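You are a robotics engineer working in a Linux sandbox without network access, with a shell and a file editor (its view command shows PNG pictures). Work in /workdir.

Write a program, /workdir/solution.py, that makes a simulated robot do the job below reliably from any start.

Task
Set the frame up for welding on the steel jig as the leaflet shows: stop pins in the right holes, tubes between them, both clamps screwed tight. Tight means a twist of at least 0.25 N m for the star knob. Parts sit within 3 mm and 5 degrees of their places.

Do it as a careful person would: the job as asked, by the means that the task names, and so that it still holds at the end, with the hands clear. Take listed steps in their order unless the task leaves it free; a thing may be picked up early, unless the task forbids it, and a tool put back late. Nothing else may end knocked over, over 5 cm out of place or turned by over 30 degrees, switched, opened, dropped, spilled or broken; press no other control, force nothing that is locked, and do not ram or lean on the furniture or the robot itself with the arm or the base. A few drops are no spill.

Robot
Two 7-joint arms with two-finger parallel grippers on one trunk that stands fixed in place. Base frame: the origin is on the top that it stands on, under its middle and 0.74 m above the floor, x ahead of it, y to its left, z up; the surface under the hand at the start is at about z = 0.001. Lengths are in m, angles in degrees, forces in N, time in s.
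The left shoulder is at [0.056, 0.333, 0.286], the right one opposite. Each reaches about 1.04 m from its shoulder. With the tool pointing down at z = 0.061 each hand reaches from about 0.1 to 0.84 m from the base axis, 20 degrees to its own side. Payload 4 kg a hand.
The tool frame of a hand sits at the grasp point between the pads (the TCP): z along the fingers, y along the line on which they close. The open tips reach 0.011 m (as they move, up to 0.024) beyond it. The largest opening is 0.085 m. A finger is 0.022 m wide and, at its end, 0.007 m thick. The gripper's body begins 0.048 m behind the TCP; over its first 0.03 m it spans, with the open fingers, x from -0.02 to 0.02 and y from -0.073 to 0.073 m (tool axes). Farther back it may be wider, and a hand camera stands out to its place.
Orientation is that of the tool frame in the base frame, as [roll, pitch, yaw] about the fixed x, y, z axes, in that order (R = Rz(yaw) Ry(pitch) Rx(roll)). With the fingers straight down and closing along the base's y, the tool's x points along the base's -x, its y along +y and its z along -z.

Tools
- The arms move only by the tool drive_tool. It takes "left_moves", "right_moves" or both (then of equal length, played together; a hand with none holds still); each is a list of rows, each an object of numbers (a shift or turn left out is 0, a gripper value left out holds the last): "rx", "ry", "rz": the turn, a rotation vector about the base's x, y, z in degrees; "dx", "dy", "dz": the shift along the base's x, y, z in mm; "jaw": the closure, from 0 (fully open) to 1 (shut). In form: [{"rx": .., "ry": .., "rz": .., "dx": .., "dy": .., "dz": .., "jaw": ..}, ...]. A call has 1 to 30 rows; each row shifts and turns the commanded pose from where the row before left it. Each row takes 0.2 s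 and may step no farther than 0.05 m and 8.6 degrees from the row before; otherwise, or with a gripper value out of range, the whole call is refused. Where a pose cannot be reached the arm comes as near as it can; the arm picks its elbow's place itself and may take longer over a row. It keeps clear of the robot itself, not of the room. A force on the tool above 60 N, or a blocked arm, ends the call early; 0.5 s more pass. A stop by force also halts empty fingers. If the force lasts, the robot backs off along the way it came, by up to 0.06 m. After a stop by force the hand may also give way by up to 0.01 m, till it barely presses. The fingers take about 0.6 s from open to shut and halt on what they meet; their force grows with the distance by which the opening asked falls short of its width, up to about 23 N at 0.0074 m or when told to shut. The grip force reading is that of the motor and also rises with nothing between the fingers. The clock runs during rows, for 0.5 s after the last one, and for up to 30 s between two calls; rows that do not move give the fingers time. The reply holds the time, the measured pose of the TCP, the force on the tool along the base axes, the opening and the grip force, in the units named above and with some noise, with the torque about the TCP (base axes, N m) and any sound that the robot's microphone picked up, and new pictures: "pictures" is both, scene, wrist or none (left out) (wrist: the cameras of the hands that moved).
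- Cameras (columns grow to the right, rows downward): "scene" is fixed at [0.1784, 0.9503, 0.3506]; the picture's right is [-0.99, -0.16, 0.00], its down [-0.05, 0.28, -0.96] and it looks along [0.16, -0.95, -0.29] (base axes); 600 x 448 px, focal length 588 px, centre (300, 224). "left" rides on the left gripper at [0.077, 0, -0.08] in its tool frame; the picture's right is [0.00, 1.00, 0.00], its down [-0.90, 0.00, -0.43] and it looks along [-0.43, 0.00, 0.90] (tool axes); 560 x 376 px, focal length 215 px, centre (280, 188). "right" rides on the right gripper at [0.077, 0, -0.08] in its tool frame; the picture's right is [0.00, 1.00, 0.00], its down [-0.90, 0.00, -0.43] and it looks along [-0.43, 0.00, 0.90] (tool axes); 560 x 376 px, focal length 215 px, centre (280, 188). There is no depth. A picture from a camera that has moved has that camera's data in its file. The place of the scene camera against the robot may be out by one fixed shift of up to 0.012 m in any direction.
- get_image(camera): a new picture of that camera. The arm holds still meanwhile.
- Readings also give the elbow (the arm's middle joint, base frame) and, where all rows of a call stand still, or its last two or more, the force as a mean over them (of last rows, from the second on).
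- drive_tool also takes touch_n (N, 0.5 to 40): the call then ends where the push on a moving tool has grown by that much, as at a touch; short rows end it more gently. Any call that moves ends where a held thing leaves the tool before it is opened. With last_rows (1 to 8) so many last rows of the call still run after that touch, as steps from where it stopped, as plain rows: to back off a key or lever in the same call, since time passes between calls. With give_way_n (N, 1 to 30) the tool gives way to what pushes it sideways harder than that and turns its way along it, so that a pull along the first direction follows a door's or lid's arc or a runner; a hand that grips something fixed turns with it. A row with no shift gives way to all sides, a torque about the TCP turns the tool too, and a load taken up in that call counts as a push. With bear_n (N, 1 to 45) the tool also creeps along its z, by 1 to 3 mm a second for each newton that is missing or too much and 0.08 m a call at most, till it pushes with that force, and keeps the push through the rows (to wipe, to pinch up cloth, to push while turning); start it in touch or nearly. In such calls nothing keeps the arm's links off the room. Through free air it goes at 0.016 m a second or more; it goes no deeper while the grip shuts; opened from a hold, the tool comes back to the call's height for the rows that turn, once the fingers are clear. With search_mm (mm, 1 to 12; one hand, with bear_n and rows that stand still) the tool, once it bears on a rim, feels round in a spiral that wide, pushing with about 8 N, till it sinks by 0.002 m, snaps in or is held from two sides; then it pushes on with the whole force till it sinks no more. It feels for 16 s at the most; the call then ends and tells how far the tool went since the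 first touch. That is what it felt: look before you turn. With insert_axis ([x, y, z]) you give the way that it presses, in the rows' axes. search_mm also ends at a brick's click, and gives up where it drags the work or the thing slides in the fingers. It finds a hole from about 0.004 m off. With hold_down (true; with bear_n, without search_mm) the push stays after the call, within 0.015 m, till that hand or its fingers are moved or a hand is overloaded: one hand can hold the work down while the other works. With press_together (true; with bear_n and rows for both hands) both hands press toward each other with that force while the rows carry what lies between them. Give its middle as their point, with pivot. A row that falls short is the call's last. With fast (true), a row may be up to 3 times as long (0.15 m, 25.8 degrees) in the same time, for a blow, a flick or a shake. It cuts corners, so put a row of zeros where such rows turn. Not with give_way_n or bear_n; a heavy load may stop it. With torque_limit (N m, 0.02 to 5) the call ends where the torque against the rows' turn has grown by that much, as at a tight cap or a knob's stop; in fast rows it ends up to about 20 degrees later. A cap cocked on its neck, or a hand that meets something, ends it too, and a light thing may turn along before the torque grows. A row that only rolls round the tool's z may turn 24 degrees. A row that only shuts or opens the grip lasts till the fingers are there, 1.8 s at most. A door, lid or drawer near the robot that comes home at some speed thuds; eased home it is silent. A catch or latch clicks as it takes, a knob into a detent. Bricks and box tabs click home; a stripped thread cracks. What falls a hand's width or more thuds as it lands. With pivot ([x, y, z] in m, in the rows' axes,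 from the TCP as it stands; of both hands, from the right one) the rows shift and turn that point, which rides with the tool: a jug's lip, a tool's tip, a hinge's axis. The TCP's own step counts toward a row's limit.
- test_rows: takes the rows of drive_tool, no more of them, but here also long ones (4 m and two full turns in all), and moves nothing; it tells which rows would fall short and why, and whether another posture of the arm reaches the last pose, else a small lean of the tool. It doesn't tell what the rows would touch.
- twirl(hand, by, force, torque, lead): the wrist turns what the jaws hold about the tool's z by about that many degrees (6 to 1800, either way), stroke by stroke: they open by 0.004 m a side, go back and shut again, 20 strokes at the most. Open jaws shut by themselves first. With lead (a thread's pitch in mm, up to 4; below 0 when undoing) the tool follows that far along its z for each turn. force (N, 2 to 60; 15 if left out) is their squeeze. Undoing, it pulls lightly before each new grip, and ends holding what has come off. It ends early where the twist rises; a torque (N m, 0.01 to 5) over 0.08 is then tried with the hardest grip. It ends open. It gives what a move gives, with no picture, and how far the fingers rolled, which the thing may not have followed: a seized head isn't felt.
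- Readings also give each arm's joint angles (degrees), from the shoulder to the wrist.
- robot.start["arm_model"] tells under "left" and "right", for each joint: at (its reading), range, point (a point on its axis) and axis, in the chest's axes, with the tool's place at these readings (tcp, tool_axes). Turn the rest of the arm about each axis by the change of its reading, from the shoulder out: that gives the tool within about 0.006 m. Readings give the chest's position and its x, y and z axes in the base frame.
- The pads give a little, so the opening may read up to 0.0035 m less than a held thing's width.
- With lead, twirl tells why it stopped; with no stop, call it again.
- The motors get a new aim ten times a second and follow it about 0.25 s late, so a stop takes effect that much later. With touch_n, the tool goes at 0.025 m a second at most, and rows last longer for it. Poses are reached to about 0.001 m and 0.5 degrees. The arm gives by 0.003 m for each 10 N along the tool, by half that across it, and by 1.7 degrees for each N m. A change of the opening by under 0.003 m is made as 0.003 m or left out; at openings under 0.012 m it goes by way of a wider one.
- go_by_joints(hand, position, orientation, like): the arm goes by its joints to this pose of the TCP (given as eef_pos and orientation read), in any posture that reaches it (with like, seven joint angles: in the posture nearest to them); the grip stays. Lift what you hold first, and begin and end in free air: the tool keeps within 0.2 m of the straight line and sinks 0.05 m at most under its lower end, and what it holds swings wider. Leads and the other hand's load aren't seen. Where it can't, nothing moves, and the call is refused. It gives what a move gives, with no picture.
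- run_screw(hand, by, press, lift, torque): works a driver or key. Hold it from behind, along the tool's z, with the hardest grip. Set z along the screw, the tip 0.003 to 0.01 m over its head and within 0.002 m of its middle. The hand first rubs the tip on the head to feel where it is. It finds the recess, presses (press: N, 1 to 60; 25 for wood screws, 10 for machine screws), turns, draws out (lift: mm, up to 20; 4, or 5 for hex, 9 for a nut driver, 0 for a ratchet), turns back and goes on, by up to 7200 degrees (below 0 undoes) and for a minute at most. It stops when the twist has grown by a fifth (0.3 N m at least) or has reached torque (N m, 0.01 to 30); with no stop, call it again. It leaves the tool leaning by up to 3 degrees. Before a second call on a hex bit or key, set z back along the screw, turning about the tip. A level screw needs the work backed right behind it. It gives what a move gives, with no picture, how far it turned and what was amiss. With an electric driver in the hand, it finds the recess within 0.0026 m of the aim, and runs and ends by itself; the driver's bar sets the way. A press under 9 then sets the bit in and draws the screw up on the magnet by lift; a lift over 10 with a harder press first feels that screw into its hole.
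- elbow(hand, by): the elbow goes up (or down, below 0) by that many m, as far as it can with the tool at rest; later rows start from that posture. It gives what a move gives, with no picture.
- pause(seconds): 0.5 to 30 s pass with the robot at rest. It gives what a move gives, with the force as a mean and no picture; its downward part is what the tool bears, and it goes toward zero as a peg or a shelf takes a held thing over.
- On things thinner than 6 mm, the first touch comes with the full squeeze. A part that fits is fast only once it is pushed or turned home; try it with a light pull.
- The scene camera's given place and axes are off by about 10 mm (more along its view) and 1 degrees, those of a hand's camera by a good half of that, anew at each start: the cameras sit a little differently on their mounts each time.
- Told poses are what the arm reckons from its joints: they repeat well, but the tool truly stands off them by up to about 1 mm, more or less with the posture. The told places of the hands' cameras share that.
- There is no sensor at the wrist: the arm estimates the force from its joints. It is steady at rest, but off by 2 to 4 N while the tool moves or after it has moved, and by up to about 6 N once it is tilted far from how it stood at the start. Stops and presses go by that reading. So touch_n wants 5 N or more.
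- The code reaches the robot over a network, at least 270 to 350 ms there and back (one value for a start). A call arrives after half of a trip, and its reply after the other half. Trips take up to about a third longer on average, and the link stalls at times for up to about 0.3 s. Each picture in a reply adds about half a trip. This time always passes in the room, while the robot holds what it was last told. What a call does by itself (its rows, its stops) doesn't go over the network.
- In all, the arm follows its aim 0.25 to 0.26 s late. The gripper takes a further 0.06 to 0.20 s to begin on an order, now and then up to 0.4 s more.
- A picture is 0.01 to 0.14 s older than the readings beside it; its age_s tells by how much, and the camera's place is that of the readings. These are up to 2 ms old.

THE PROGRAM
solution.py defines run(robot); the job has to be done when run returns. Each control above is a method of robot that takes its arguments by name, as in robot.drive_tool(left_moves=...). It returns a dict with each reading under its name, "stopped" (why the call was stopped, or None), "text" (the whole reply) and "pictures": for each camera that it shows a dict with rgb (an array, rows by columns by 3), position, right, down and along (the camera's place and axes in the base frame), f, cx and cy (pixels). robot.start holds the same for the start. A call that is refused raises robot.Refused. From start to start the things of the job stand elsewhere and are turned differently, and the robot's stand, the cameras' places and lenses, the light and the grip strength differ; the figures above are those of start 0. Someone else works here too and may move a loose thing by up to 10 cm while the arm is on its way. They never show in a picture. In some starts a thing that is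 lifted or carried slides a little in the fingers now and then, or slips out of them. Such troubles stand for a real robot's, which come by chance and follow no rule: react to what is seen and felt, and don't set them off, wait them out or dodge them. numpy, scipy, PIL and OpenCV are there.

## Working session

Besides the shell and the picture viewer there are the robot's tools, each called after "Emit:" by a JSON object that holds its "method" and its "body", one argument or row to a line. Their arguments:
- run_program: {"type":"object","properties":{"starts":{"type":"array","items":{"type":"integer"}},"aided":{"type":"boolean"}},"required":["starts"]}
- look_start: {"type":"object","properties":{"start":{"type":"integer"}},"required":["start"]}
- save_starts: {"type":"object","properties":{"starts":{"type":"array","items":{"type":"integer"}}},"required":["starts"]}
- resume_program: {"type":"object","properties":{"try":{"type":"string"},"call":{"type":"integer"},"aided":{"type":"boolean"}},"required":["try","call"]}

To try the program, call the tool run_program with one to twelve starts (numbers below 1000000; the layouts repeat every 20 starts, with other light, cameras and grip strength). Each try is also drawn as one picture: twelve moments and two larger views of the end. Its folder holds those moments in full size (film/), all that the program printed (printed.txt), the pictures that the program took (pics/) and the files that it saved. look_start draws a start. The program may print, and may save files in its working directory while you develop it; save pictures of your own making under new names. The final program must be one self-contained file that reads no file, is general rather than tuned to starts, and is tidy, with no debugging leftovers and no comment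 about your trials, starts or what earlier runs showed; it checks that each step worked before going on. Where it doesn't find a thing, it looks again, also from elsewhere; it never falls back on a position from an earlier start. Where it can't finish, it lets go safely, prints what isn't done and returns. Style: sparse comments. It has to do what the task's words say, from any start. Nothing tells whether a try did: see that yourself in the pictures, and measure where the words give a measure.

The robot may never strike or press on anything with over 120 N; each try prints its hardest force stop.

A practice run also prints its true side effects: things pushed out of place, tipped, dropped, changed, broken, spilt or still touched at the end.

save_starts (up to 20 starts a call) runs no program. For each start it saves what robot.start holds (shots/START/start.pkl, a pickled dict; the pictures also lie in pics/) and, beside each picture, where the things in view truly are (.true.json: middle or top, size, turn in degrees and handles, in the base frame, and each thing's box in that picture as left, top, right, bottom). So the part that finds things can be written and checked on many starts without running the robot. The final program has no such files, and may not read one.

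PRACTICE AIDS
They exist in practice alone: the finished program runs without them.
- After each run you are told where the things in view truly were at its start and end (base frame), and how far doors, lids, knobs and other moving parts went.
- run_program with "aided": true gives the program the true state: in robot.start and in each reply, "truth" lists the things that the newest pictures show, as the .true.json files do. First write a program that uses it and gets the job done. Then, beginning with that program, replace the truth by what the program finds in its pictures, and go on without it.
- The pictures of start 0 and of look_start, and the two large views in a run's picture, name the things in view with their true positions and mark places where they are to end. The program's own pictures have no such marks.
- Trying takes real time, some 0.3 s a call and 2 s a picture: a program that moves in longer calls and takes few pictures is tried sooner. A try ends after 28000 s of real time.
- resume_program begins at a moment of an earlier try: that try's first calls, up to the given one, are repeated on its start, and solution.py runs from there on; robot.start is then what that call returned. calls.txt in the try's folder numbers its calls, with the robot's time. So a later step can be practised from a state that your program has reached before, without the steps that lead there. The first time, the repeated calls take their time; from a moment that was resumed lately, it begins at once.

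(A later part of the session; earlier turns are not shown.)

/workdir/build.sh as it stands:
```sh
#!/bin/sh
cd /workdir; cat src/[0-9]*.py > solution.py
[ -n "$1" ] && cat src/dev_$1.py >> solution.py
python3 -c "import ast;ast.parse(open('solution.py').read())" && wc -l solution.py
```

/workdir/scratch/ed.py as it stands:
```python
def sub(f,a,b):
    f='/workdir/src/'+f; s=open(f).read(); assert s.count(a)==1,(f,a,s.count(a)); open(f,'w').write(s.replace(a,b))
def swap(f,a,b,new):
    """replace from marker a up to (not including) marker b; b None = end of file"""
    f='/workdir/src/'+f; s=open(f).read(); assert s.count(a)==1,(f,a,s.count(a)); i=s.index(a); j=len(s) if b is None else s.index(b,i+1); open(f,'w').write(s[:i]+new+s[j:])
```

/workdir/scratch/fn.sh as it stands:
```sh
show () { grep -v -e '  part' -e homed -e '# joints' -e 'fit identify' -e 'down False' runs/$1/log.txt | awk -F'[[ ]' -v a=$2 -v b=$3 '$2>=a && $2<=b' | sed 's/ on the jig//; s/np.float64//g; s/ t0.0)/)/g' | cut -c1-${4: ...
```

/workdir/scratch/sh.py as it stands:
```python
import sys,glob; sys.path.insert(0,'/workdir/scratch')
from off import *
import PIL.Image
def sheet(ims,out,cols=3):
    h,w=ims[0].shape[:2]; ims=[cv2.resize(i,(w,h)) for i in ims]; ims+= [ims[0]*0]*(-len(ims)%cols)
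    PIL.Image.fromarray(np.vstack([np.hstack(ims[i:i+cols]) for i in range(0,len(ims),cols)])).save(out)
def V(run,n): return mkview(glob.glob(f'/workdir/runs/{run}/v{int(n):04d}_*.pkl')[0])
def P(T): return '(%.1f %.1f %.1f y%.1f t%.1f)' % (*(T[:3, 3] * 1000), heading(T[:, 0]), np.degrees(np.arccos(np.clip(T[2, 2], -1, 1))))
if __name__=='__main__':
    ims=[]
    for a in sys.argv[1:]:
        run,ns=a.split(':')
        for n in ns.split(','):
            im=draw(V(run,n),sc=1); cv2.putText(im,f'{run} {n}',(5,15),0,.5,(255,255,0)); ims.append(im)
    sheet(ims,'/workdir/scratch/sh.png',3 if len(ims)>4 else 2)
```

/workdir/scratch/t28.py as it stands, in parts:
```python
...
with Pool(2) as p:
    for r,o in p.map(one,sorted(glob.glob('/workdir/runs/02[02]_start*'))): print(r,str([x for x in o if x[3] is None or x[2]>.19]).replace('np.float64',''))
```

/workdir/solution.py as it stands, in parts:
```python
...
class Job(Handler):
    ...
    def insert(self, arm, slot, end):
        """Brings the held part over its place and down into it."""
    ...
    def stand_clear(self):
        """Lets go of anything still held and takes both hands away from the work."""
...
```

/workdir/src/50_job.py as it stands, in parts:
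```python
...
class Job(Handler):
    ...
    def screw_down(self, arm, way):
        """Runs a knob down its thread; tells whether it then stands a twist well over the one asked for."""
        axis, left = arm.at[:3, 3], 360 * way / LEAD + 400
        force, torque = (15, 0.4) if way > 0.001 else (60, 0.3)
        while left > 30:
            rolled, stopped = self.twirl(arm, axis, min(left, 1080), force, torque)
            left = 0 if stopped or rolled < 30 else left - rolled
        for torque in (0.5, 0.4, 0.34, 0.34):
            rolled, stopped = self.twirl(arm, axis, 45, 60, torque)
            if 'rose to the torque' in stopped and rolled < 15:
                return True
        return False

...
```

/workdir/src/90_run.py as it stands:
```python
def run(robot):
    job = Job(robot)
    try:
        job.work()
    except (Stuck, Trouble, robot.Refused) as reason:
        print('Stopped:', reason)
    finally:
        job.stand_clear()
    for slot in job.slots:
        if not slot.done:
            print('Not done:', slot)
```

Emit:
{"method": "run_program", "body": {
  "starts": [1252,1353,1454,1555,1656,1757,1858,1959,2061,2168,2269,2366],
  "aided": false
}}

```text
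start 1252: the program ran to its end; ended at 1418 s after 557 calls; force stops 0; side effects: none; picture: runs/023_start1252/film.png
truly, at the start (base frame, m): stop pin middle [0.188, 0.164, 0.035], turned -90.0 degrees; stop pin middle [0.25, 0.164, 0.035], turned -90.0 degrees; stop pin middle [0.312, 0.164, 0.035], turned -90.0 degrees; stop pin middle [0.374, 0.164, 0.035], turned -90.0 degrees; stop pin middle [0.188, 0.106, 0.035], turned -90.0 degrees; stop pin middle [0.25, 0.106, 0.035], turned -90.0 degrees; stop pin middle [0.312, 0.106, 0.035], turned -90.0 degrees; stop pin middle [0.374, 0.106, 0.035], turned -90.0 degrees; long tube middle [0.354, 0.035, 0.013], turned -179.0 degrees; short tube middle [0.387, -0.498, 0.013], turned -4.0 degrees; long tube middle [0.227, -0.445, 0.013], turned 0.0 degrees; short tube middle [0.329, -0.561, 0.013], turned -8.0 degrees; cross tube middle [0.383, -0.643, 0.013], turned -109.0 degrees; clamp bar middle [0.181, -0.587, 0.008], turned -98.0 degrees; clamp bar middle [0.079, -0.558, 0.008], turned -84.0 degrees; star knob middle [0.029, 0.206, 0.014], turned 93.0 degrees
truly, at the end (base frame, m): stop pin middle [0.181, -0.095, 0.044], turned -103.0 degrees; stop pin middle [0.231, -0.044, 0.044], turned -100.0 degrees; stop pin middle [0.331, -0.044, 0.044], turned -113.0 degrees; stop pin middle [0.382, -0.095, 0.044], turned -100.0 degrees; stop pin middle [0.181, -0.295, 0.044], turned -7.0 degrees; stop pin middle [0.231, -0.345, 0.044], turned -154.0 degrees; stop pin middle [0.331, -0.345, 0.044], turned -145.0 degrees; stop pin middle [0.381, -0.295, 0.044], turned -137.0 degrees; long tube middle [0.356, -0.195, 0.047], turned 90.0 degrees; short tube middle [0.282, -0.072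, 0.048], turned -180.0 degrees; long tube middle [0.207, -0.196, 0.048], turned -90.0 degrees; short tube middle [0.281, -0.319, 0.048], turned 0.0 degrees; cross tube middle [0.282, -0.195, 0.048], turned -90.0 degrees; clamp bar middle [0.282, -0.145, 0.067], turned 0.0 degrees; clamp bar middle [0.281, -0.245, 0.067], turned 0.0 degrees; star knob middle [0.281, -0.245, 0.088], turned 19.0 degrees
clock 1417.6 calls 557 ['161:the stop pin slipped out', '274:the long tube is not where it was']

start 1353: the program ran to its end; ended at 1214 s after 493 calls; force stops 0; side effects: none; picture: runs/023_start1353/film.png
truly, at the start (base frame, m): stop pin middle [0.288, 0.364, 0.035], turned -90.0 degrees; stop pin middle [0.35, 0.364, 0.035], turned -90.0 degrees; stop pin middle [0.412, 0.364, 0.035], turned -90.0 degrees; stop pin middle [0.474, 0.364, 0.035], turned -90.0 degrees; stop pin middle [0.288, 0.306, 0.035], turned -90.0 degrees; stop pin middle [0.35, 0.306, 0.035], turned -90.0 degrees; stop pin middle [0.412, 0.306, 0.035], turned -90.0 degrees; stop pin middle [0.474, 0.306, 0.035], turned -90.0 degrees; long tube middle [0.366, 0.236, 0.013], turned -174.0 degrees; short tube middle [0.486, -0.299, 0.013], turned 3.0 degrees; long tube middle [0.459, -0.237, 0.013], turned -1.0 degrees; short tube middle [0.436, -0.364, 0.013], turned 0.0 degrees; cross tube middle [0.421, -0.428, 0.013], turned -104.0 degrees; clamp bar middle [0.068, -0.178, 0.008], turned -119.0 degrees; clamp bar middle [0.25, -0.383, 0.008], turned -37.0 degrees; star knob middle [0.172, 0.206, 0.014], turned 148.0 degrees
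truly, at the end (base frame, m): stop pin middle [0.281, 0.105, 0.044], turned -153.0 degrees; stop pin middle [0.331, 0.155, 0.044], turned -135.0 degrees; stop pin middle [0.431, 0.155, 0.044], turned -128.0 degrees; stop pin middle [0.481, 0.105, 0.044], turned -123.0 degrees; stop pin middle [0.281, -0.095, 0.044], turned -110.0 degrees; stop pin middle [0.331, -0.145, 0.044], turned -139.0 degrees; stop pin middle [0.431, -0.145, 0.044], turned -139.0 degrees; stop pin middle [0.481, -0.095, 0.044], turned -133.0 degrees; long tube middle [0.306, 0.006, 0.048], turned -90.0 degrees; short tube middle [0.38, 0.13, 0.048], turned 180.0 degrees; long tube middle [0.455, 0.006, 0.048], turned 90.0 degrees; short tube middle [0.381, -0.118, 0.048], turned 0.0 degrees; cross tube middle [0.38, 0.006, 0.048], turned -90.0 degrees; clamp bar middle [0.381, 0.054, 0.067], turned 180.0 degrees; clamp bar middle [0.381, -0.045, 0.067], turned 0.0 degrees; star knob middle [0.381, 0.055, 0.088], turned 84.0 degrees
clock 1214.0 calls 493 None

start 1454: the program ran to its end; ended at 1337 s after 529 calls; force stops 0; side effects: none; picture: runs/023_start1454/film.png
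truly, at the start (base frame, m): stop pin middle [0.288, 0.464, 0.035], turned -90.0 degrees; stop pin middle [0.35, 0.464, 0.035], turned -90.0 degrees; stop pin middle [0.412, 0.464, 0.035], turned -90.0 degrees; stop pin middle [0.474, 0.464, 0.035], turned -90.0 degrees; stop pin middle [0.288, 0.406, 0.035], turned -90.0 degrees; stop pin middle [0.35, 0.406, 0.035], turned -90.0 degrees; stop pin middle [0.412, 0.406, 0.035], turned -90.0 degrees; stop pin middle [0.474, 0.406, 0.035], turned -90.0 degrees; long tube middle [0.351, 0.343, 0.013], turned 177.0 degrees; short tube middle [0.444, -0.189, 0.013], turned 4.0 degrees; long tube middle [0.394, -0.118, 0.013], turned -2.0 degrees; short tube middle [0.423, -0.258, 0.013], turned -2.0 degrees; cross tube middle [0.442, -0.352, 0.013], turned -95.0 degrees; clamp bar middle [0.106, -0.185, 0.008], turned 19.0 degrees; clamp bar middle [0.273, -0.264, 0.008], turned -68.0 degrees; star knob middle [0.616, 0.442, 0.014], turned 169.0 degrees
truly, at the end (base frame, m): stop pin middle [0.281, 0.205, 0.044], turned -148.0 degrees; stop pin middle [0.331, 0.255, 0.044], turned -138.0 degrees; stop pin middle [0.431, 0.255, 0.044], turned -128.0 degrees; stop pin middle [0.481, 0.205, 0.044], turned -131.0 degrees; stop pin middle [0.281, 0.005, 0.044], turned -154.0 degrees; stop pin middle [0.431, -0.045, 0.044], turned -152.0 degrees; stop pin middle [0.481, 0.005, 0.044], turned -136.0 degrees; long tube middle [0.306, 0.104, 0.048], turned -90.0 degrees; short tube middle [0.381, 0.229, 0.048], turned -180.0 degrees; long tube middle [0.456, 0.106, 0.047], turned 90.0 degrees; short tube middle [0.381, -0.018, 0.048], turned 0.0 degrees; cross tube middle [0.381, 0.105, 0.048], turned -89.0 degrees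; clamp bar middle [0.381, 0.055, 0.067], turned 0.0 degrees; clamp bar middle [0.381, 0.155, 0.067], turned 0.0 degrees; star knob middle [0.381, 0.155, 0.088], turned 79.0 degrees; star knob middle [0.381, 0.055, 0.088], turned 133.0 degrees
clock 1337.3 calls 529 ['150:the stop pin slipped out']

start 1555: the program ran to its end; ended at 1349 s after 532 calls; force stops 0; side effects: none; picture: runs/023_start1555/film.png
truly, at the start (base frame, m): stop pin middle [0.288, 0.264, 0.035], turned -90.0 degrees; stop pin middle [0.35, 0.264, 0.035], turned -90.0 degrees; stop pin middle [0.412, 0.264, 0.035], turned -90.0 degrees; stop pin middle [0.474, 0.264, 0.035], turned -90.0 degrees; stop pin middle [0.288, 0.206, 0.035], turned -90.0 degrees; stop pin middle [0.35, 0.206, 0.035], turned -90.0 degrees; stop pin middle [0.412, 0.206, 0.035], turned -90.0 degrees; stop pin middle [0.474, 0.206, 0.035], turned -90.0 degrees; long tube middle [0.359, 0.134, 0.013], turned 179.0 degrees; short tube middle [0.469, -0.381, 0.013], turned 3.0 degrees; long tube middle [0.314, -0.301, 0.013], turned -12.0 degrees; short tube middle [0.488, -0.443, 0.013], turned -2.0 degrees; cross tube middle [0.458, -0.521, 0.013], turned -71.0 degrees; clamp bar middle [0.13, -0.47, 0.008], turned 117.0 degrees; clamp bar middle [0.304, -0.487, 0.008], turned -99.0 degrees; star knob middle [0.647, 0.238, 0.014], turned -44.0 degrees
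truly, at the end (base frame, m): stop pin middle [0.281, 0.005, 0.044], turned -131.0 degrees; stop pin middle [0.331, 0.055, 0.044], turned -124.0 degrees; stop pin middle [0.431, 0.055, 0.044], turned -122.0 degrees; stop pin middle [0.481, 0.005, 0.044], turned -114.0 degrees; stop pin middle [0.281, -0.195, 0.044], turned -133.0 degrees; stop pin middle [0.331, -0.245, 0.044], turned -139.0 degrees; stop pin middle [0.431, -0.245, 0.044], turned -130.0 degrees; stop pin middle [0.481, -0.195, 0.044], turned -128.0 degrees; long tube middle [0.306, -0.095, 0.048], turned -90.0 degrees; short tube middle [0.382, 0.029, 0.048], turned 180.0 degrees; long tube middle [0.456, -0.096, 0.048], turned 90.0 degrees; short tube middle [0.379, -0.219, 0.048], turned 0.0 degrees; cross tube middle [0.381, -0.095, 0.048], turned -90.0 degrees; clamp bar middle [0.381, -0.146, 0.067], turned -180.0 degrees; clamp bar middle [0.381, -0.045, 0.067], turned 0.0 degrees; star knob middle [0.381, -0.145, 0.088], turned -84.0 degrees
clock 1349.3 calls 532 ['255:the long tube is not where it was']

start 1656: the program ran to its end; ended at 1179 s after 481 calls; force stops 0; side effects: none; picture: runs/023_start1656/film.png
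truly, at the start (base frame, m): stop pin middle [0.3, 0.214, 0.035], turned -90.0 degrees; stop pin middle [0.362, 0.214, 0.035], turned -90.0 degrees; stop pin middle [0.424, 0.214, 0.035], turned -90.0 degrees; stop pin middle [0.238, 0.156, 0.035], turned -90.0 degrees; stop pin middle [0.3, 0.156, 0.035], turned -90.0 degrees; stop pin middle [0.362, 0.156, 0.035], turned -90.0 degrees; stop pin middle [0.424, 0.156, 0.035], turned -90.0 degrees; long tube middle [0.321, 0.077, 0.013], turned -167.0 degrees; short tube middle [0.39, -0.44, 0.013], turned 4.0 degrees; long tube middle [0.343, -0.386, 0.013], turned 1.0 degrees; short tube middle [0.382, -0.501, 0.013], turned -1.0 degrees; cross tube middle [0.275, -0.567, 0.013], turned -88.0 degrees; clamp bar middle [-0.007, -0.483, 0.008], turned -41.0 degrees; clamp bar middle [0.168, -0.494, 0.008], turned -86.0 degrees; star knob middle [0.394, 0.314, 0.014], turned 5.0 degrees; star knob middle [0.064, 0.16, 0.014], turned -13.0 degrees
truly, at the end (base frame, m): stop pin middle [0.231, -0.045, 0.044], turned -99.0 degrees; stop pin middle [0.281, 0.005, 0.044], turned -94.0 degrees; stop pin middle [0.381, 0.006, 0.044], turned -106.0 degrees; stop pin middle [0.431, -0.045, 0.044], turned -113.0 degrees; stop pin middle [0.231, -0.245, 0.044], turned -119.0 degrees; stop pin middle [0.281, -0.295, 0.044], turned -121.0 degrees; stop pin middle [0.381, -0.295, 0.044], turned -146.0 degrees; stop pin middle [0.432, -0.245, 0.044], turned -128.0 degrees; long tube middle [0.406, -0.145, 0.047], turned 90.0 degrees; short tube middle [0.332, -0.021, 0.048], turned -180.0 degrees; long tube middle [0.256, -0.145, 0.048], turned -90.0 degrees; short tube middle [0.331, -0.269, 0.048], turned 0.0 degrees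; cross tube middle [0.332, -0.145, 0.048], turned -90.0 degrees; clamp bar middle [0.331, -0.195, 0.067], turned 0.0 degrees; clamp bar middle [0.332, -0.095, 0.067], turned 0.0 degrees; star knob middle [0.331, -0.195, 0.088], turned -100.0 degrees
clock 1179.0 calls 481 None

start 1757: the program ran to its end; ended at 1359 s after 533 calls; force stops 0; side effects: none; picture: runs/023_start1757/film.png
truly, at the start (base frame, m): stop pin middle [0.288, 0.314, 0.035], turned -90.0 degrees; stop pin middle [0.35, 0.314, 0.035], turned -90.0 degrees; stop pin middle [0.412, 0.314, 0.035], turned -90.0 degrees; stop pin middle [0.474, 0.314, 0.035], turned -90.0 degrees; stop pin middle [0.288, 0.256, 0.035], turned -90.0 degrees; stop pin middle [0.35, 0.256, 0.035], turned -90.0 degrees; stop pin middle [0.412, 0.256, 0.035], turned -90.0 degrees; stop pin middle [0.474, 0.256, 0.035], turned -90.0 degrees; long tube middle [0.416, 0.2, 0.013], turned 179.0 degrees; short tube middle [0.453, -0.348, 0.013], turned -4.0 degrees; long tube middle [0.36, -0.28, 0.013], turned -5.0 degrees; short tube middle [0.425, -0.406, 0.013], turned -178.0 degrees; cross tube middle [0.451, -0.451, 0.013], turned -90.0 degrees; clamp bar middle [0.144, -0.13, 0.008], turned -133.0 degrees; clamp bar middle [0.53, -0.504, 0.008], turned 172.0 degrees; star knob middle [0.225, 0.4, 0.014], turned -164.0 degrees
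truly, at the end (base frame, m): stop pin middle [0.281, 0.055, 0.044], turned -91.0 degrees; stop pin middle [0.331, 0.105, 0.044], turned -133.0 degrees; stop pin middle [0.431, 0.105, 0.044], turned -113.0 degrees; stop pin middle [0.481, 0.055, 0.044], turned -121.0 degrees; stop pin middle [0.281, -0.145, 0.044], turned -136.0 degrees; stop pin middle [0.331, -0.195, 0.044], turned -131.0 degrees; stop pin middle [0.431, -0.195, 0.044], turned -127.0 degrees; stop pin middle [0.481, -0.145, 0.044], turned -129.0 degrees; long tube middle [0.456, -0.045, 0.048], turned 90.0 degrees; short tube middle [0.381, 0.079, 0.048], turned -180.0 degrees; long tube middle [0.307, -0.045, 0.047], turned -90.0 degrees; short tube middle [0.381, -0.17, 0.048], turned 0.0 degrees; cross tube middle [0.381, -0.045, 0.048], turned -90.0 degrees; clamp bar middle [0.381, 0.005, 0.067], turned -180.0 degrees; clamp bar middle [0.381, -0.094, 0.067], turned -180.0 degrees; star knob middle [0.381, -0.095, 0.088], turned 88.0 degrees
clock 1358.6 calls 533 None

start 1858: the program ran to its end; ended at 1286 s after 497 calls; force stops 0; side effects: none; picture: runs/023_start1858/film.png
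truly, at the start (base frame, m): stop pin middle [0.288, 0.464, 0.035], turned -90.0 degrees; stop pin middle [0.35, 0.464, 0.035], turned -90.0 degrees; stop pin middle [0.412, 0.464, 0.035], turned -90.0 degrees; stop pin middle [0.474, 0.464, 0.035], turned -90.0 degrees; stop pin middle [0.288, 0.406, 0.035], turned -90.0 degrees; stop pin middle [0.35, 0.406, 0.035], turned -90.0 degrees; stop pin middle [0.412, 0.406, 0.035], turned -90.0 degrees; stop pin middle [0.474, 0.406, 0.035], turned -90.0 degrees; long tube middle [0.38, 0.344, 0.013], turned 178.0 degrees; short tube middle [0.477, -0.193, 0.013], turned 1.0 degrees; long tube middle [0.389, -0.133, 0.013], turned -1.0 degrees; short tube middle [0.458, -0.264, 0.013], turned 3.0 degrees; cross tube middle [0.476, -0.34, 0.013], turned 72.0 degrees; clamp bar middle [0.19, -0.231, 0.008], turned -165.0 degrees; clamp bar middle [0.306, -0.258, 0.008], turned -90.0 degrees; star knob middle [0.187, 0.162, 0.014], turned -24.0 degrees
truly, at the end (base frame, m): stop pin middle [0.281, 0.205, 0.044], turned -148.0 degrees; stop pin middle [0.331, 0.255, 0.044], turned -127.0 degrees; stop pin middle [0.431, 0.255, 0.044], turned -126.0 degrees; stop pin middle [0.481, 0.205, 0.044], turned -128.0 degrees; stop pin middle [0.281, 0.005, 0.044], turned -162.0 degrees; stop pin middle [0.331, -0.045, 0.044], turned -161.0 degrees; stop pin middle [0.431, -0.045, 0.044], turned -154.0 degrees; stop pin middle [0.481, 0.005, 0.044], turned -132.0 degrees; long tube middle [0.306, 0.105, 0.048], turned -90.0 degrees; short tube middle [0.381, 0.229, 0.048], turned -180.0 degrees; long tube middle [0.456, 0.105, 0.048], turned 90.0 degrees; short tube middle [0.381, -0.019, 0.048], turned 0.0 degrees;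 cross tube middle [0.381, 0.105, 0.048], turned 90.0 degrees; clamp bar middle [0.382, 0.054, 0.067], turned 180.0 degrees; clamp bar middle [0.381, 0.156, 0.067], turned 0.0 degrees; star knob middle [0.381, 0.155, 0.088], turned -94.0 degrees
clock 1285.5 calls 497 None

start 1959: the program ran to its end; ended at 1929 s after 728 calls; force stops 0; side effects: fj knob1 on the floor; picture: runs/023_start1959/film.png
truly, at the start (base frame, m): stop pin middle [0.288, 0.364, 0.035], turned -90.0 degrees; stop pin middle [0.35, 0.364, 0.035], turned -90.0 degrees; stop pin middle [0.412, 0.364, 0.035], turned -90.0 degrees; stop pin middle [0.474, 0.364, 0.035], turned -90.0 degrees; stop pin middle [0.288, 0.306, 0.035], turned -90.0 degrees; stop pin middle [0.35, 0.306, 0.035], turned -90.0 degrees; stop pin middle [0.412, 0.306, 0.035], turned -90.0 degrees; stop pin middle [0.474, 0.306, 0.035], turned -90.0 degrees; long tube middle [0.356, 0.238, 0.013], turned 176.0 degrees; short tube middle [0.41, -0.294, 0.013], turned 5.0 degrees; long tube middle [0.375, -0.223, 0.013], turned -8.0 degrees; short tube middle [0.423, -0.357, 0.013], turned 1.0 degrees; cross tube middle [0.439, -0.422, 0.013], turned -97.0 degrees; clamp bar middle [0.182, -0.144, 0.008], turned 99.0 degrees; clamp bar middle [0.208, -0.377, 0.008], turned -104.0 degrees; star knob middle [0.148, 0.193, 0.014], turned -31.0 degrees
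truly, at the end (base frame, m): stop pin middle [0.281, 0.105, 0.044], turned -145.0 degrees; stop pin middle [0.331, 0.155, 0.044], turned -130.0 degrees; stop pin middle [0.431, 0.155, 0.044], turned -128.0 degrees; stop pin middle [0.481, 0.105, 0.044], turned -127.0 degrees; stop pin middle [0.281, -0.095, 0.044], turned -110.0 degrees; stop pin middle [0.331, -0.145, 0.044], turned -141.0 degrees; stop pin middle [0.431, -0.145, 0.044], turned -142.0 degrees; stop pin middle [0.481, -0.095, 0.044], turned -137.0 degrees; long tube middle [0.307, 0.005, 0.048], turned -90.0 degrees; short tube middle [0.382, 0.129, 0.048], turned 180.0 degrees; long tube middle [0.456, 0.005, 0.048], turned 90.0 degrees; short tube middle [0.381, -0.118, 0.048], turned 0.0 degrees; cross tube middle [0.382, 0.005, 0.048], turned -90.0 degrees; clamp bar middle [0.382, 0.054, 0.067], turned -180.0 degrees; clamp bar middle [0.381, -0.046, 0.068], turned 0.0 degrees; star knob middle [0.381, 0.055, 0.088], turned -94.0 degrees
Stopped: no star knob can be found
Not done: star knob at x = 0 mm, y = -50 mm on the jig
clock 1929.0 calls 728 ['235:the stop pin slipped out', '347:the short tube slipped out', '513:the star knob slipped out', '725:no star knob can be found']

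start 2061: the program ran to its end; ended at 1220 s after 478 calls; force stops 0; side effects: none; picture: runs/023_start2061/film.png
truly, at the start (base frame, m): stop pin middle [0.288, 0.464, 0.035], turned -90.0 degrees; stop pin middle [0.35, 0.464, 0.035], turned -90.0 degrees; stop pin middle [0.412, 0.464, 0.035], turned -90.0 degrees; stop pin middle [0.474, 0.464, 0.035], turned -90.0 degrees; stop pin middle [0.288, 0.406, 0.035], turned -90.0 degrees; stop pin middle [0.35, 0.406, 0.035], turned -90.0 degrees; stop pin middle [0.412, 0.406, 0.035], turned -90.0 degrees; stop pin middle [0.474, 0.406, 0.035], turned -90.0 degrees; long tube middle [0.395, 0.33, 0.013], turned 180.0 degrees; short tube middle [0.471, -0.198, 0.013], turned -1.0 degrees; long tube middle [0.389, -0.126, 0.013], turned 1.0 degrees; short tube middle [0.446, -0.253, 0.013], turned -3.0 degrees; cross tube middle [0.495, -0.312, 0.013], turned 79.0 degrees; clamp bar middle [0.142, -0.143, 0.008], turned 8.0 degrees; clamp bar middle [0.247, -0.314, 0.008], turned 30.0 degrees; star knob middle [0.49, 0.565, 0.014], turned -48.0 degrees
truly, at the end (base frame, m): stop pin middle [0.281, 0.205, 0.044], turned -156.0 degrees; stop pin middle [0.331, 0.255, 0.044], turned -135.0 degrees; stop pin middle [0.431, 0.255, 0.044], turned -117.0 degrees; stop pin middle [0.481, 0.205, 0.044], turned -127.0 degrees; stop pin middle [0.281, 0.005, 0.044], turned -170.0 degrees; stop pin middle [0.331, -0.045, 0.044], turned -165.0 degrees; stop pin middle [0.431, -0.045, 0.044], turned -149.0 degrees; stop pin middle [0.481, 0.005, 0.044], turned -141.0 degrees; long tube middle [0.456, 0.105, 0.047], turned 90.0 degrees; short tube middle [0.382, 0.229, 0.048], turned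 180.0 degrees; long tube middle [0.306, 0.105, 0.048], turned -90.0 degrees; short tube middle [0.38, -0.018, 0.048], turned 0.0 degrees; cross tube middle [0.381, 0.105, 0.048], turned 90.0 degrees; clamp bar middle [0.381, 0.155, 0.067], turned 0.0 degrees; clamp bar middle [0.381, 0.055, 0.067], turned 0.0 degrees; star knob middle [0.381, 0.055, 0.088], turned -168.0 degrees
clock 1219.6 calls 478 None

start 2168: the program ran to its end; ended at 1328 s after 523 calls; force stops 0; side effects: none; picture: runs/023_start2168/film.png
truly, at the start (base frame, m): stop pin middle [0.288, 0.364, 0.035], turned -90.0 degrees; stop pin middle [0.35, 0.364, 0.035], turned -90.0 degrees; stop pin middle [0.412, 0.364, 0.035], turned -90.0 degrees; stop pin middle [0.474, 0.364, 0.035], turned -90.0 degrees; stop pin middle [0.288, 0.306, 0.035], turned -90.0 degrees; stop pin middle [0.35, 0.306, 0.035], turned -90.0 degrees; stop pin middle [0.412, 0.306, 0.035], turned -90.0 degrees; stop pin middle [0.474, 0.306, 0.035], turned -90.0 degrees; long tube middle [0.337, 0.231, 0.013], turned -179.0 degrees; short tube middle [0.46, -0.289, 0.013], turned -4.0 degrees; long tube middle [0.301, -0.208, 0.013], turned 168.0 degrees; short tube middle [0.448, -0.348, 0.013], turned 4.0 degrees; cross tube middle [0.446, -0.439, 0.013], turned -98.0 degrees; clamp bar middle [0.217, -0.457, 0.008], turned 1.0 degrees; star knob middle [0.549, 0.322, 0.014], turned 79.0 degrees; star knob middle [0.486, 0.457, 0.014], turned -21.0 degrees
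truly, at the end (base frame, m): stop pin middle [0.281, 0.105, 0.044], turned -148.0 degrees; stop pin middle [0.331, 0.156, 0.044], turned -133.0 degrees; stop pin middle [0.431, 0.156, 0.044], turned -114.0 degrees; stop pin middle [0.481, 0.106, 0.044], turned -118.0 degrees; stop pin middle [0.281, -0.095, 0.044], turned -104.0 degrees; stop pin middle [0.331, -0.145, 0.044], turned -153.0 degrees; stop pin middle [0.431, -0.145, 0.044], turned -124.0 degrees; stop pin middle [0.482, -0.095, 0.044], turned -125.0 degrees; long tube middle [0.456, 0.005, 0.047], turned 90.0 degrees; short tube middle [0.382, 0.129, 0.048], turned -180.0 degrees; long tube middle [0.307, 0.005, 0.048], turned -90.0 degrees; short tube middle [0.381, -0.119, 0.048], turned 0.0 degrees; cross tube middle [0.382, 0.005, 0.048], turned -90.0 degrees; clamp bar middle [0.381, -0.044, 0.067], turned 0.0 degrees; clamp bar middle [0.382, 0.055, 0.067], turned 0.0 degrees; star knob middle [0.381, 0.055, 0.088], turned 22.0 degrees
clock 1328.3 calls 523 ['69:the stop pin slipped out', '215:the stop pin slipped out']

start 2269: the program ran to its end; ended at 1318 s after 516 calls; force stops 0; side effects: none; picture: runs/023_start2269/film.png
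truly, at the start (base frame, m): stop pin middle [0.288, 0.064, 0.035], turned -90.0 degrees; stop pin middle [0.35, 0.064, 0.035], turned -90.0 degrees; stop pin middle [0.412, 0.064, 0.035], turned -90.0 degrees; stop pin middle [0.474, 0.064, 0.035], turned -90.0 degrees; stop pin middle [0.288, 0.006, 0.035], turned -90.0 degrees; stop pin middle [0.35, 0.006, 0.035], turned -90.0 degrees; stop pin middle [0.412, 0.006, 0.035], turned -90.0 degrees; stop pin middle [0.474, 0.006, 0.035], turned -90.0 degrees; long tube middle [0.346, -0.067, 0.013], turned -176.0 degrees; short tube middle [0.468, -0.591, 0.013], turned 4.0 degrees; long tube middle [0.375, -0.518, 0.013], turned -2.0 degrees; short tube middle [0.467, -0.652, 0.013], turned 4.0 degrees; cross tube middle [0.535, -0.717, 0.013], turned -89.0 degrees; clamp bar middle [0.127, -0.458, 0.008], turned -38.0 degrees; clamp bar middle [0.266, -0.692, 0.008], turned -128.0 degrees; star knob middle [0.134, 0.06, 0.014], turned -161.0 degrees
truly, at the end (base frame, m): stop pin middle [0.281, -0.195, 0.044], turned -116.0 degrees; stop pin middle [0.331, -0.145, 0.044], turned -105.0 degrees; stop pin middle [0.431, -0.145, 0.044], turned -115.0 degrees; stop pin middle [0.481, -0.195, 0.044], turned -113.0 degrees; stop pin middle [0.281, -0.395, 0.044], turned -155.0 degrees; stop pin middle [0.331, -0.445, 0.044], turned -169.0 degrees; stop pin middle [0.431, -0.445, 0.044], turned -148.0 degrees; stop pin middle [0.481, -0.395, 0.044], turned -140.0 degrees; long tube middle [0.306, -0.296, 0.048], turned -90.0 degrees; short tube middle [0.381, -0.172, 0.048], turned -180.0 degrees; long tube middle [0.455, -0.295, 0.047], turned 90.0 degrees; short tube middle [0.381, -0.418, 0.048], turned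 0.0 degrees; cross tube middle [0.381, -0.295, 0.048], turned -89.0 degrees; clamp bar middle [0.382, -0.245, 0.067], turned 0.0 degrees; clamp bar middle [0.381, -0.344, 0.067], turned 0.0 degrees; star knob middle [0.381, -0.345, 0.088], turned 78.0 degrees
clock 1317.7 calls 516 ['295:the long tube is not where it was']

start 2366: the program ran to its end; ended at 1358 s after 542 calls; force stops 0; side effects: none; picture: runs/023_start2366/film.png
truly, at the start (base frame, m): stop pin middle [0.188, 0.364, 0.035], turned -90.0 degrees; stop pin middle [0.25, 0.364, 0.035], turned -90.0 degrees; stop pin middle [0.312, 0.364, 0.035], turned -90.0 degrees; stop pin middle [0.374, 0.364, 0.035], turned -90.0 degrees; stop pin middle [0.188, 0.306, 0.035], turned -90.0 degrees; stop pin middle [0.25, 0.306, 0.035], turned -90.0 degrees; stop pin middle [0.312, 0.306, 0.035], turned -90.0 degrees; stop pin middle [0.374, 0.306, 0.035], turned -90.0 degrees; long tube middle [0.164, 0.235, 0.013], turned -180.0 degrees; short tube middle [0.329, -0.284, 0.013], turned 3.0 degrees; long tube middle [0.307, -0.221, 0.013], turned 7.0 degrees; short tube middle [0.264, -0.352, 0.013], turned -6.0 degrees; cross tube middle [0.268, -0.427, 0.013], turned -80.0 degrees; clamp bar middle [0.045, -0.169, 0.008], turned -116.0 degrees; clamp bar middle [-0.06, -0.35, 0.008], turned -78.0 degrees; star knob middle [0.087, 0.079, 0.014], turned -124.0 degrees
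truly, at the end (base frame, m): stop pin middle [0.181, 0.105, 0.044], turned -172.0 degrees; stop pin middle [0.231, 0.155, 0.044], turned -139.0 degrees; stop pin middle [0.331, 0.155, 0.044], turned -131.0 degrees; stop pin middle [0.381, 0.105, 0.044], turned -124.0 degrees; stop pin middle [0.181, -0.095, 0.044], turned -75.0 degrees; stop pin middle [0.231, -0.145, 0.044], turned -107.0 degrees; stop pin middle [0.332, -0.145, 0.044], turned -143.0 degrees; stop pin middle [0.381, -0.095, 0.044], turned -135.0 degrees; long tube middle [0.206, 0.005, 0.048], turned -90.0 degrees; short tube middle [0.281, 0.128, 0.048], turned 180.0 degrees; long tube middle [0.356, 0.004, 0.048], turned 90.0 degrees; short tube middle [0.281, -0.119, 0.048], turned 0.0 degrees; cross tube middle [0.281, 0.004, 0.048], turned -90.0 degrees; clamp bar middle [0.281, 0.054, 0.067], turned 0.0 degrees; clamp bar middle [0.28, -0.045, 0.067], turned 180.0 degrees; star knob middle [0.281, 0.055, 0.088], turned -163.0 degrees
clock 1358.3 calls 542 None
```

```bash
cd /workdir && . scratch/fn.sh; show 023_start1959 498 530 230 | grep -v "fit in_hand" | head -20; grep -E "^ *(50[6-9]|51[0-6])\b" runs/023_start1959/calls.txt | tr '\n' ';'; echo; grep "slipped\|left the tool" runs/02[0-3]*/log.txt | grep "left the tool" | grep -oE "start[0-9]+|row [0-9]+" | paste - - | tr '\n' ';'; ls runs/023_start1454/*.pkl | tail -2; ls runs/023_start1959/*.pkl | sed -n '/v050/,+5p' | head -8
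```

```text
[500 1071s]   view tighten left [ 0.351 -0.015  0.26 ] [ 17  27 -34 100  18  59  53]
[500 1071s]    fit measure star knob (381.3 54.1 75.0 y-35.2) sh1.00 m0.91 ag0.77 ti0.95 
[500 1071s] TIGHT star knob at x = 0 mm, y = 50 mm True (-0.4 49.3 40.0 y-35.3)
[500 1071s] == star knob at x = 0 mm, y = -50 mm try 1 cpu 51
[500 1071s] plan star knob (156.3 302.8 0.0 y28.0) ('right', 'pick', '(159.1 301.1 31.9 y-32.0 t165.0)', 'drop', '(383.5 -48.0 116.6 y-59.9 t165.0)', 'gap', 0.0525, 'cost', (5.0), 'G', array([-0.003,  0.   ,  0.032]))
[507 1090s]   view pick right [0.237 0.25  0.181] [  64   53  -23   64    4   60 -111]
[507 1090s]    fit spot star knob (156.4 303.2 0.0 y28.3) sh1.00 m0.96 ag0.95 ti0.87 
[511 1097s] pick True gap 0.0405 [-0.2, -0.5, 0.3]
[513 1101s]   # drive_tool ['heard: thud', 'stopped in row 14 (right hand): the held thing left the tool; the commanded pose is now the measured one']
[513 1101s] TROUBLE in travel : the star knob slipped out
[515 1103s]   # drive_tool ['heard: thud, thud, thud']
[518 1106s]   view seek right [0.335 0.109 0.297] [  54   35  -21   78   13   69 -106]
[518 1106s]   sightings 2 [('(341.5 49.8 65.9 y1.6 t72.3)', (0.77)), ('(342.3 52.8 75.3 y-2.1 t71.6)', (0.3))]
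[521 1115s]   view find_near right [0.401 0.002 0.283] [ 38  29 -22  92  12  62 -94]
[521 1115s]   sightings 4 [('(395.4 73.4 50.2 y-108.8 t86.1)', (0.69)), ('(349.7 -35.7 50.9 y-178.3 t92.6)', (0.59))]
[525 1130s]   view seek right [0.308 0.254 0.346] [67 37 -1 62  1 81 -8]
[525 1130s]   sightings 5 [('(378.0 172.3 17.9 y176.4 t100.5)', (0.51)), ('(371.8 199.2 12.6 y13.9 t80.6)', (0.47))]
[528 1142s]   view find_near right [0.438 0.22  0.228] [ 61  48   5  64  -4  69 -26]
[528 1142s]   sightings 1 [('(382.2 170.1 7.3 y-178.7 t96.5)', (0.58))]
506 1089.3 s drive_tool;507 1090.3 s drive_tool;508 1091.0 s test_rows;509 1092.3 s drive_tool;510 1094.7 s drive_tool;511 1096.7 s drive_tool;512 1097.7 s test_rows;513 1101.2 s drive_tool;514 1101.5 s test_rows;515 1102.8 s drive_tool;516 1103.5 s test_rows;
start20	row 5;start20	row 6;start20	row 4;start22	row 5;start19	row 5;start19	row 6;start6	row 7;start1151	row 21;start343	row 4;start40	row 4;start444	row 5;start848	row 4;start848	row 9;start848	row 6;start1252	row 5;start1454	row 4;start1959	row 4;start1959	row 10;start1959	row 14;start2168	row 4;start2168	row 4;runs/023_start1454/v0510_place.pkl
runs/023_start1454/v0526_tighten.pkl
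runs/023_start1959/v0500_tighten.pkl
runs/023_start1959/v0507_pick.pkl
runs/023_start1959/v0518_seek.pkl
runs/023_start1959/v0521_find_near.pkl
runs/023_start1959/v0525_seek.pkl
runs/023_start1959/v0528_find_near.pkl
```

```bash
cd /workdir
for f in runs/023_*/log.txt; do echo "--- ${f:5:14}"; grep -E "DETOUR|no travel|REFUSED|OUT|DRAG|WORKED|missing|TIGHT.*False|try [3-9]|hardest|leant" $f | sed 's/np.float64//g; s/ t0.0)/)/g; s/ on the jig//' | cut -c1-110 | head -6; done | grep -v "missing \[\]"; for f in runs/023_*/log.txt; do echo -n "${f:9:9} "; grep -B2 "twirled (45" $f | grep -oE "rolled: [0-9]+|60, 0\.[0-9]+|rose to the torque" | sed 's/rolled: //; s/60, /@/; s/rose to the torque/T/' | tr '\n' ' '; echo; done; python3 scratch/sh.py 023_start1454:526 023_start1959:500
```

```text
--- 023_start1252/
[298 535s] DETOUR long tube (226.7 -444.4 0.0 y-0.0) ('right', 'pick', '(230.3 -444.4 26.0 y-0.0 t165.0)', 'dr
--- 023_start1353/
--- 023_start1454/
--- 023_start1555/
[255 447s] DETOUR long tube (417.2 156.8 -0.0 y177.5) None
[282 503s] DETOUR long tube (417.2 156.8 -0.0 y177.5) None
[301 547s] DRAG long tube True
[489 1055s]   no travel left (646.7 237.7 117.3 y75.1 t180.0) [-61.7, 15.0, 0.7, 92.2, -0.2, 72.8, 0.3]
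[489 1055s]   no travel left (646.7 237.7 117.3 y75.1 t180.0) [-61.7, 15.0, 0.7, 92.2, -0.2, 72.8, 0.3]
--- 023_start1656/
--- 023_start1757/
--- 023_start1858/
--- 023_start1959/
--- 023_start2061/
--- 023_start2168/
--- 023_start2269/
--- 023_start2366/
[397 719s]   WORKED IN 0.8 [-0.4 -0.6  0.7] [-0.1, 0.0, 2.2]
start1252 27 T @0.5 26 T @0.4 0 T @0.34 1 T @0.5 
start1353 1 T @0.5 1 T @0.5 
start1454 45 @0.5 19 T @0.4 0 T @0.34 1 T @0.5 
start1555 1 T @0.5 1 T @0.5 
start1656 1 T @0.5 45 @0.5 1 T @0.4 
start1757 20 T @0.5 1 T @0.4 14 T @0.5 
start1858 1 T @0.5 45 @0.5 15 T @0.4 0 T @0.34 
start1959 1 T @0.5 
start2061 45 @0.5 15 T @0.4 0 T @0.34 45 @0.5 19 T @0.4 1 T @0.34 
start2168 45 @0.5 15 T @0.4 1 T @0.34 19 T @0.5 1 T @0.4 
start2269 45 @0.5 45 @0.4 0 T @0.34 1 T @0.5 
start2366 1 T @0.5 0 T @0.5 
```

View /workdir/scratch/sh.png

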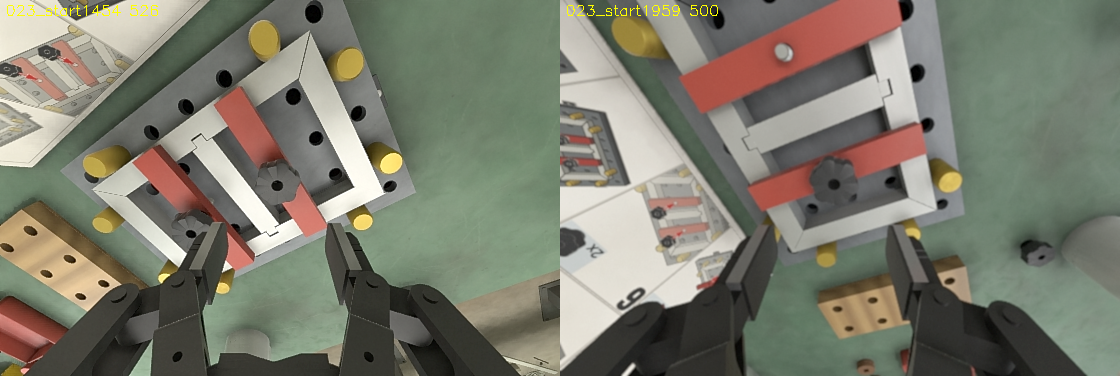

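```bash
cd /workdir && . scratch/fn.sh; show 023_start1555 238 312 190 | grep -E "plan|DETOUR|DRAG|SHUN|SEEK|TROUBLE|==|ways" | head -16; echo; show 023_start1555 486 500 190 | grep -E "plan|no travel|SHUN|pick" | head
```

```text
[238 400s]   SHUN pick left (359.9 134.1 26.5 y-1.5 t180.0)
[238 400s] plan long tube (359.9 134.1 0.0 y178.5) ('right', 'pick', '(359.9 134.1 26.5 y-1.5 t180.0)', 'drop', '(455.9 -95.7 61.5 y-90.0 t180.0)', 'gap', 0.037, 'cost', (2.0), 'G', array([-
[245 421s]   SHUN pick right (359.9 134.1 26.5 y-1.5 t180.0)
[255 447s] SEEK long tube [0.36  0.134 0.013] ('(417.2 156.8 -0.0 y177.5)', '')
[255 447s] TROUBLE in pick : the long tube is not where it was
[255 447s] == long tube at x = 74 mm, y = 0 mm try 2 cpu 35
[255 447s] plan long tube (417.2 156.8 -0.0 y177.5) None
[255 447s] DETOUR long tube (417.2 156.8 -0.0 y177.5) None
[255 447s] plan long tube (313.8 -301.5 -0.0 y-11.8) ('right', 'pick', '(353.0 -309.7 30.5 y-11.8 t180.0)', 'drop', '(455.9 -55.7 65.5 y90.0 t180.0)', 'gap', 0.037, 'cost', (5.9), 'G', array
[282 503s] == long tube at x = -74 mm, y = 0 mm try 1 cpu 44
[282 503s] plan long tube (417.2 156.8 -0.0 y177.5) None
[282 503s] DETOUR long tube (417.2 156.8 -0.0 y177.5) None
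[282 503s]   ways out long tube 31 [array([ 0.0125, -0.0217,  0.    ]), array([-0.   , -0.025,  0.   ])]
[301 547s] SEEK long tube [0.43  0.135 0.012] ('(430.2 136.4 -0.0 y-179.8)', '')
[301 547s] DRAG long tube True
[301 547s] == long tube at x = -74 mm, y = 0 mm try 2 cpu 63

[486 1045s] plan star knob (646.7 237.7 -0.0 y15.1) ('left', 'pick', '(646.7 237.7 32.3 y75.1 t180.0)', 'drop', '(381.3 -145.6 117.0 y-0.0 t180.0)', 'gap', 0.0525, 'cost', (1.0), 'G', array(
[489 1055s]   no travel left (646.7 237.7 117.3 y75.1 t180.0) [-61.7, 15.0, 0.7, 92.2, -0.2, 72.8, 0.3]
[489 1055s]   no travel left (646.7 237.7 117.3 y75.1 t180.0) [-61.7, 15.0, 0.7, 92.2, -0.2, 72.8, 0.3]
[489 1055s]   no travel left (646.7 237.7 87.3 y75.1 t180.0) [-61.7, 15.0, 0.7, 92.2, -0.2, 72.8, 0.3]
[489 1055s]   no travel left (646.7 237.7 87.3 y75.1 t180.0) [-61.7, 15.0, 0.7, 92.2, -0.2, 72.8, 0.3]
[489 1055s]   SHUN pick left (646.7 237.7 32.3 y75.1 t180.0)
[489 1055s] pick False gap 0.0851 [-2.4, -1.3, -0.9]
[489 1055s] plan star knob (646.7 237.7 -0.0 y15.1) ('left', 'pick', '(646.7 237.7 32.3 y105.1 t180.0)', 'drop', '(381.3 -145.6 117.0 y30.0 t180.0)', 'gap', 0.0525, 'cost', (2.9), 'G', array
[489 1055s]   no travel left (646.7 237.7 117.3 y105.1 t180.0) [-61.7, 15.0, 0.7, 92.2, -0.2, 72.8, 0.3]
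[489 1055s]   no travel left (646.7 237.7 117.3 y105.1 t180.0) [-61.7, 15.0, 0.7, 92.2, -0.2, 72.8, 0.3]
```

```bash
cd /workdir && . scratch/fn.sh; show 023_start1555 486 512 150 | grep -E "plan|pick " | cut -c1-150; for f in runs/023_*/log.txt; do echo -n "$(grep -c 'no travel' $f) "; done
```

```text
[486 1045s] plan star knob (646.7 237.7 -0.0 y15.1) ('left', 'pick', '(646.7 237.7 32.3 y75.1 t180.0)', 'drop', '(381.3 -145.6 117.0 y-0.0 t180.0)', '
[489 1055s]   SHUN pick left (646.7 237.7 32.3 y75.1 t180.0)
[489 1055s] pick False gap 0.0851 [-2.4, -1.3, -0.9]
[489 1055s] plan star knob (646.7 237.7 -0.0 y15.1) ('left', 'pick', '(646.7 237.7 32.3 y105.1 t180.0)', 'drop', '(381.3 -145.6 117.0 y30.0 t180.0)', 
[489 1055s]   SHUN pick left (646.7 237.7 32.3 y105.1 t180.0)
[489 1055s] pick False gap 0.0851 [-2.4, -1.3, -0.9]
[489 1055s] plan star knob (646.7 237.7 -0.0 y15.1) ('left', 'pick', '(646.7 237.7 32.3 y-104.9 t180.0)', 'drop', '(381.3 -145.6 117.0 y-120.0 t180.0)
[489 1055s]   SHUN pick left (646.7 237.7 32.3 y-104.9 t180.0)
[489 1055s] pick False gap 0.0851 [-2.4, -1.3, -0.9]
[489 1055s] plan star knob (646.7 237.7 -0.0 y15.1) ('left', 'pick', '(646.7 237.7 32.3 y-74.9 t180.0)', 'drop', '(381.3 -145.6 117.0 y-150.0 t180.0)'
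[489 1055s]   SHUN pick left (646.7 237.7 32.3 y-74.9 t180.0)
[489 1055s] pick False gap 0.0851 [-2.4, -1.3, -0.9]
[489 1055s] plan star knob (646.7 237.7 -0.0 y15.1) ('left', 'pick', '(646.7 237.7 32.3 y-134.9 t180.0)', 'drop', '(381.3 -145.6 117.0 y-150.0 t180.0)
[493 1096s]   view pick left [0.591 0.189 0.182] [  8  48  -2  68   2  64 125]
[497 1101s] pick True gap 0.0403 [-0.2, -0.7, -0.5]
0 0 0 16 0 0 0 0 0 0 0 0 
```

```bash
cd /workdir && python3 - <<'E'
import sys; sys.path.insert(0,'/workdir/scratch')
from ed import *
sub('90_run.py',"""        job.stand_clear()
    for slot in job.slots:
        if not slot.done:
            print('Not done:', slot)
""","""        job.stand_clear()
        for slot in job.slots:
            if not slot.done:
                print('Not done:', slot)
""")
E
./build.sh && python3 -c "import solution" && cp -r src old/src_v7 && cp solution.py old/solution_v7.py; grep -nE "open\(|pickle|truth|import " solution.py; grep -nE "^\s*#|  # " solution.py; awk 'length>120' solution.py | wc -l; tail -14 solution.py; md5sum solution.py
```

```text
1880 solution.py
2:from collections import namedtuple
3:from functools import cached_property, lru_cache
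4:from itertools import islice, product, takewhile
6:import cv2
7:import numpy as np
8:from scipy import ndimage
9:from scipy.optimize import least_squares
10:from scipy.spatial.transform import Rotation
1265:            # A dark gap between other things can pass for a knob.
1295:            # An edge behind a slender part can pass for its end, so a jump has to fit clearly better.
1302:                    # Glare makes a tube look wider, and so nearer, than it is.
1671:                # One end was caught and the part has tipped in the fingers: go toward the low end.
0
                print(f'The {arm.name} hand is not clear:', trouble)


def run(robot):
    job = Job(robot)
    try:
        job.work()
    except (Stuck, Trouble, robot.Refused) as reason:
        print('Stopped:', reason)
    finally:
        job.stand_clear()
        for slot in job.slots:
            if not slot.done:
                print('Not done:', slot)
ced5152ddc2ea252c079c2f938ea93db  solution.py
```

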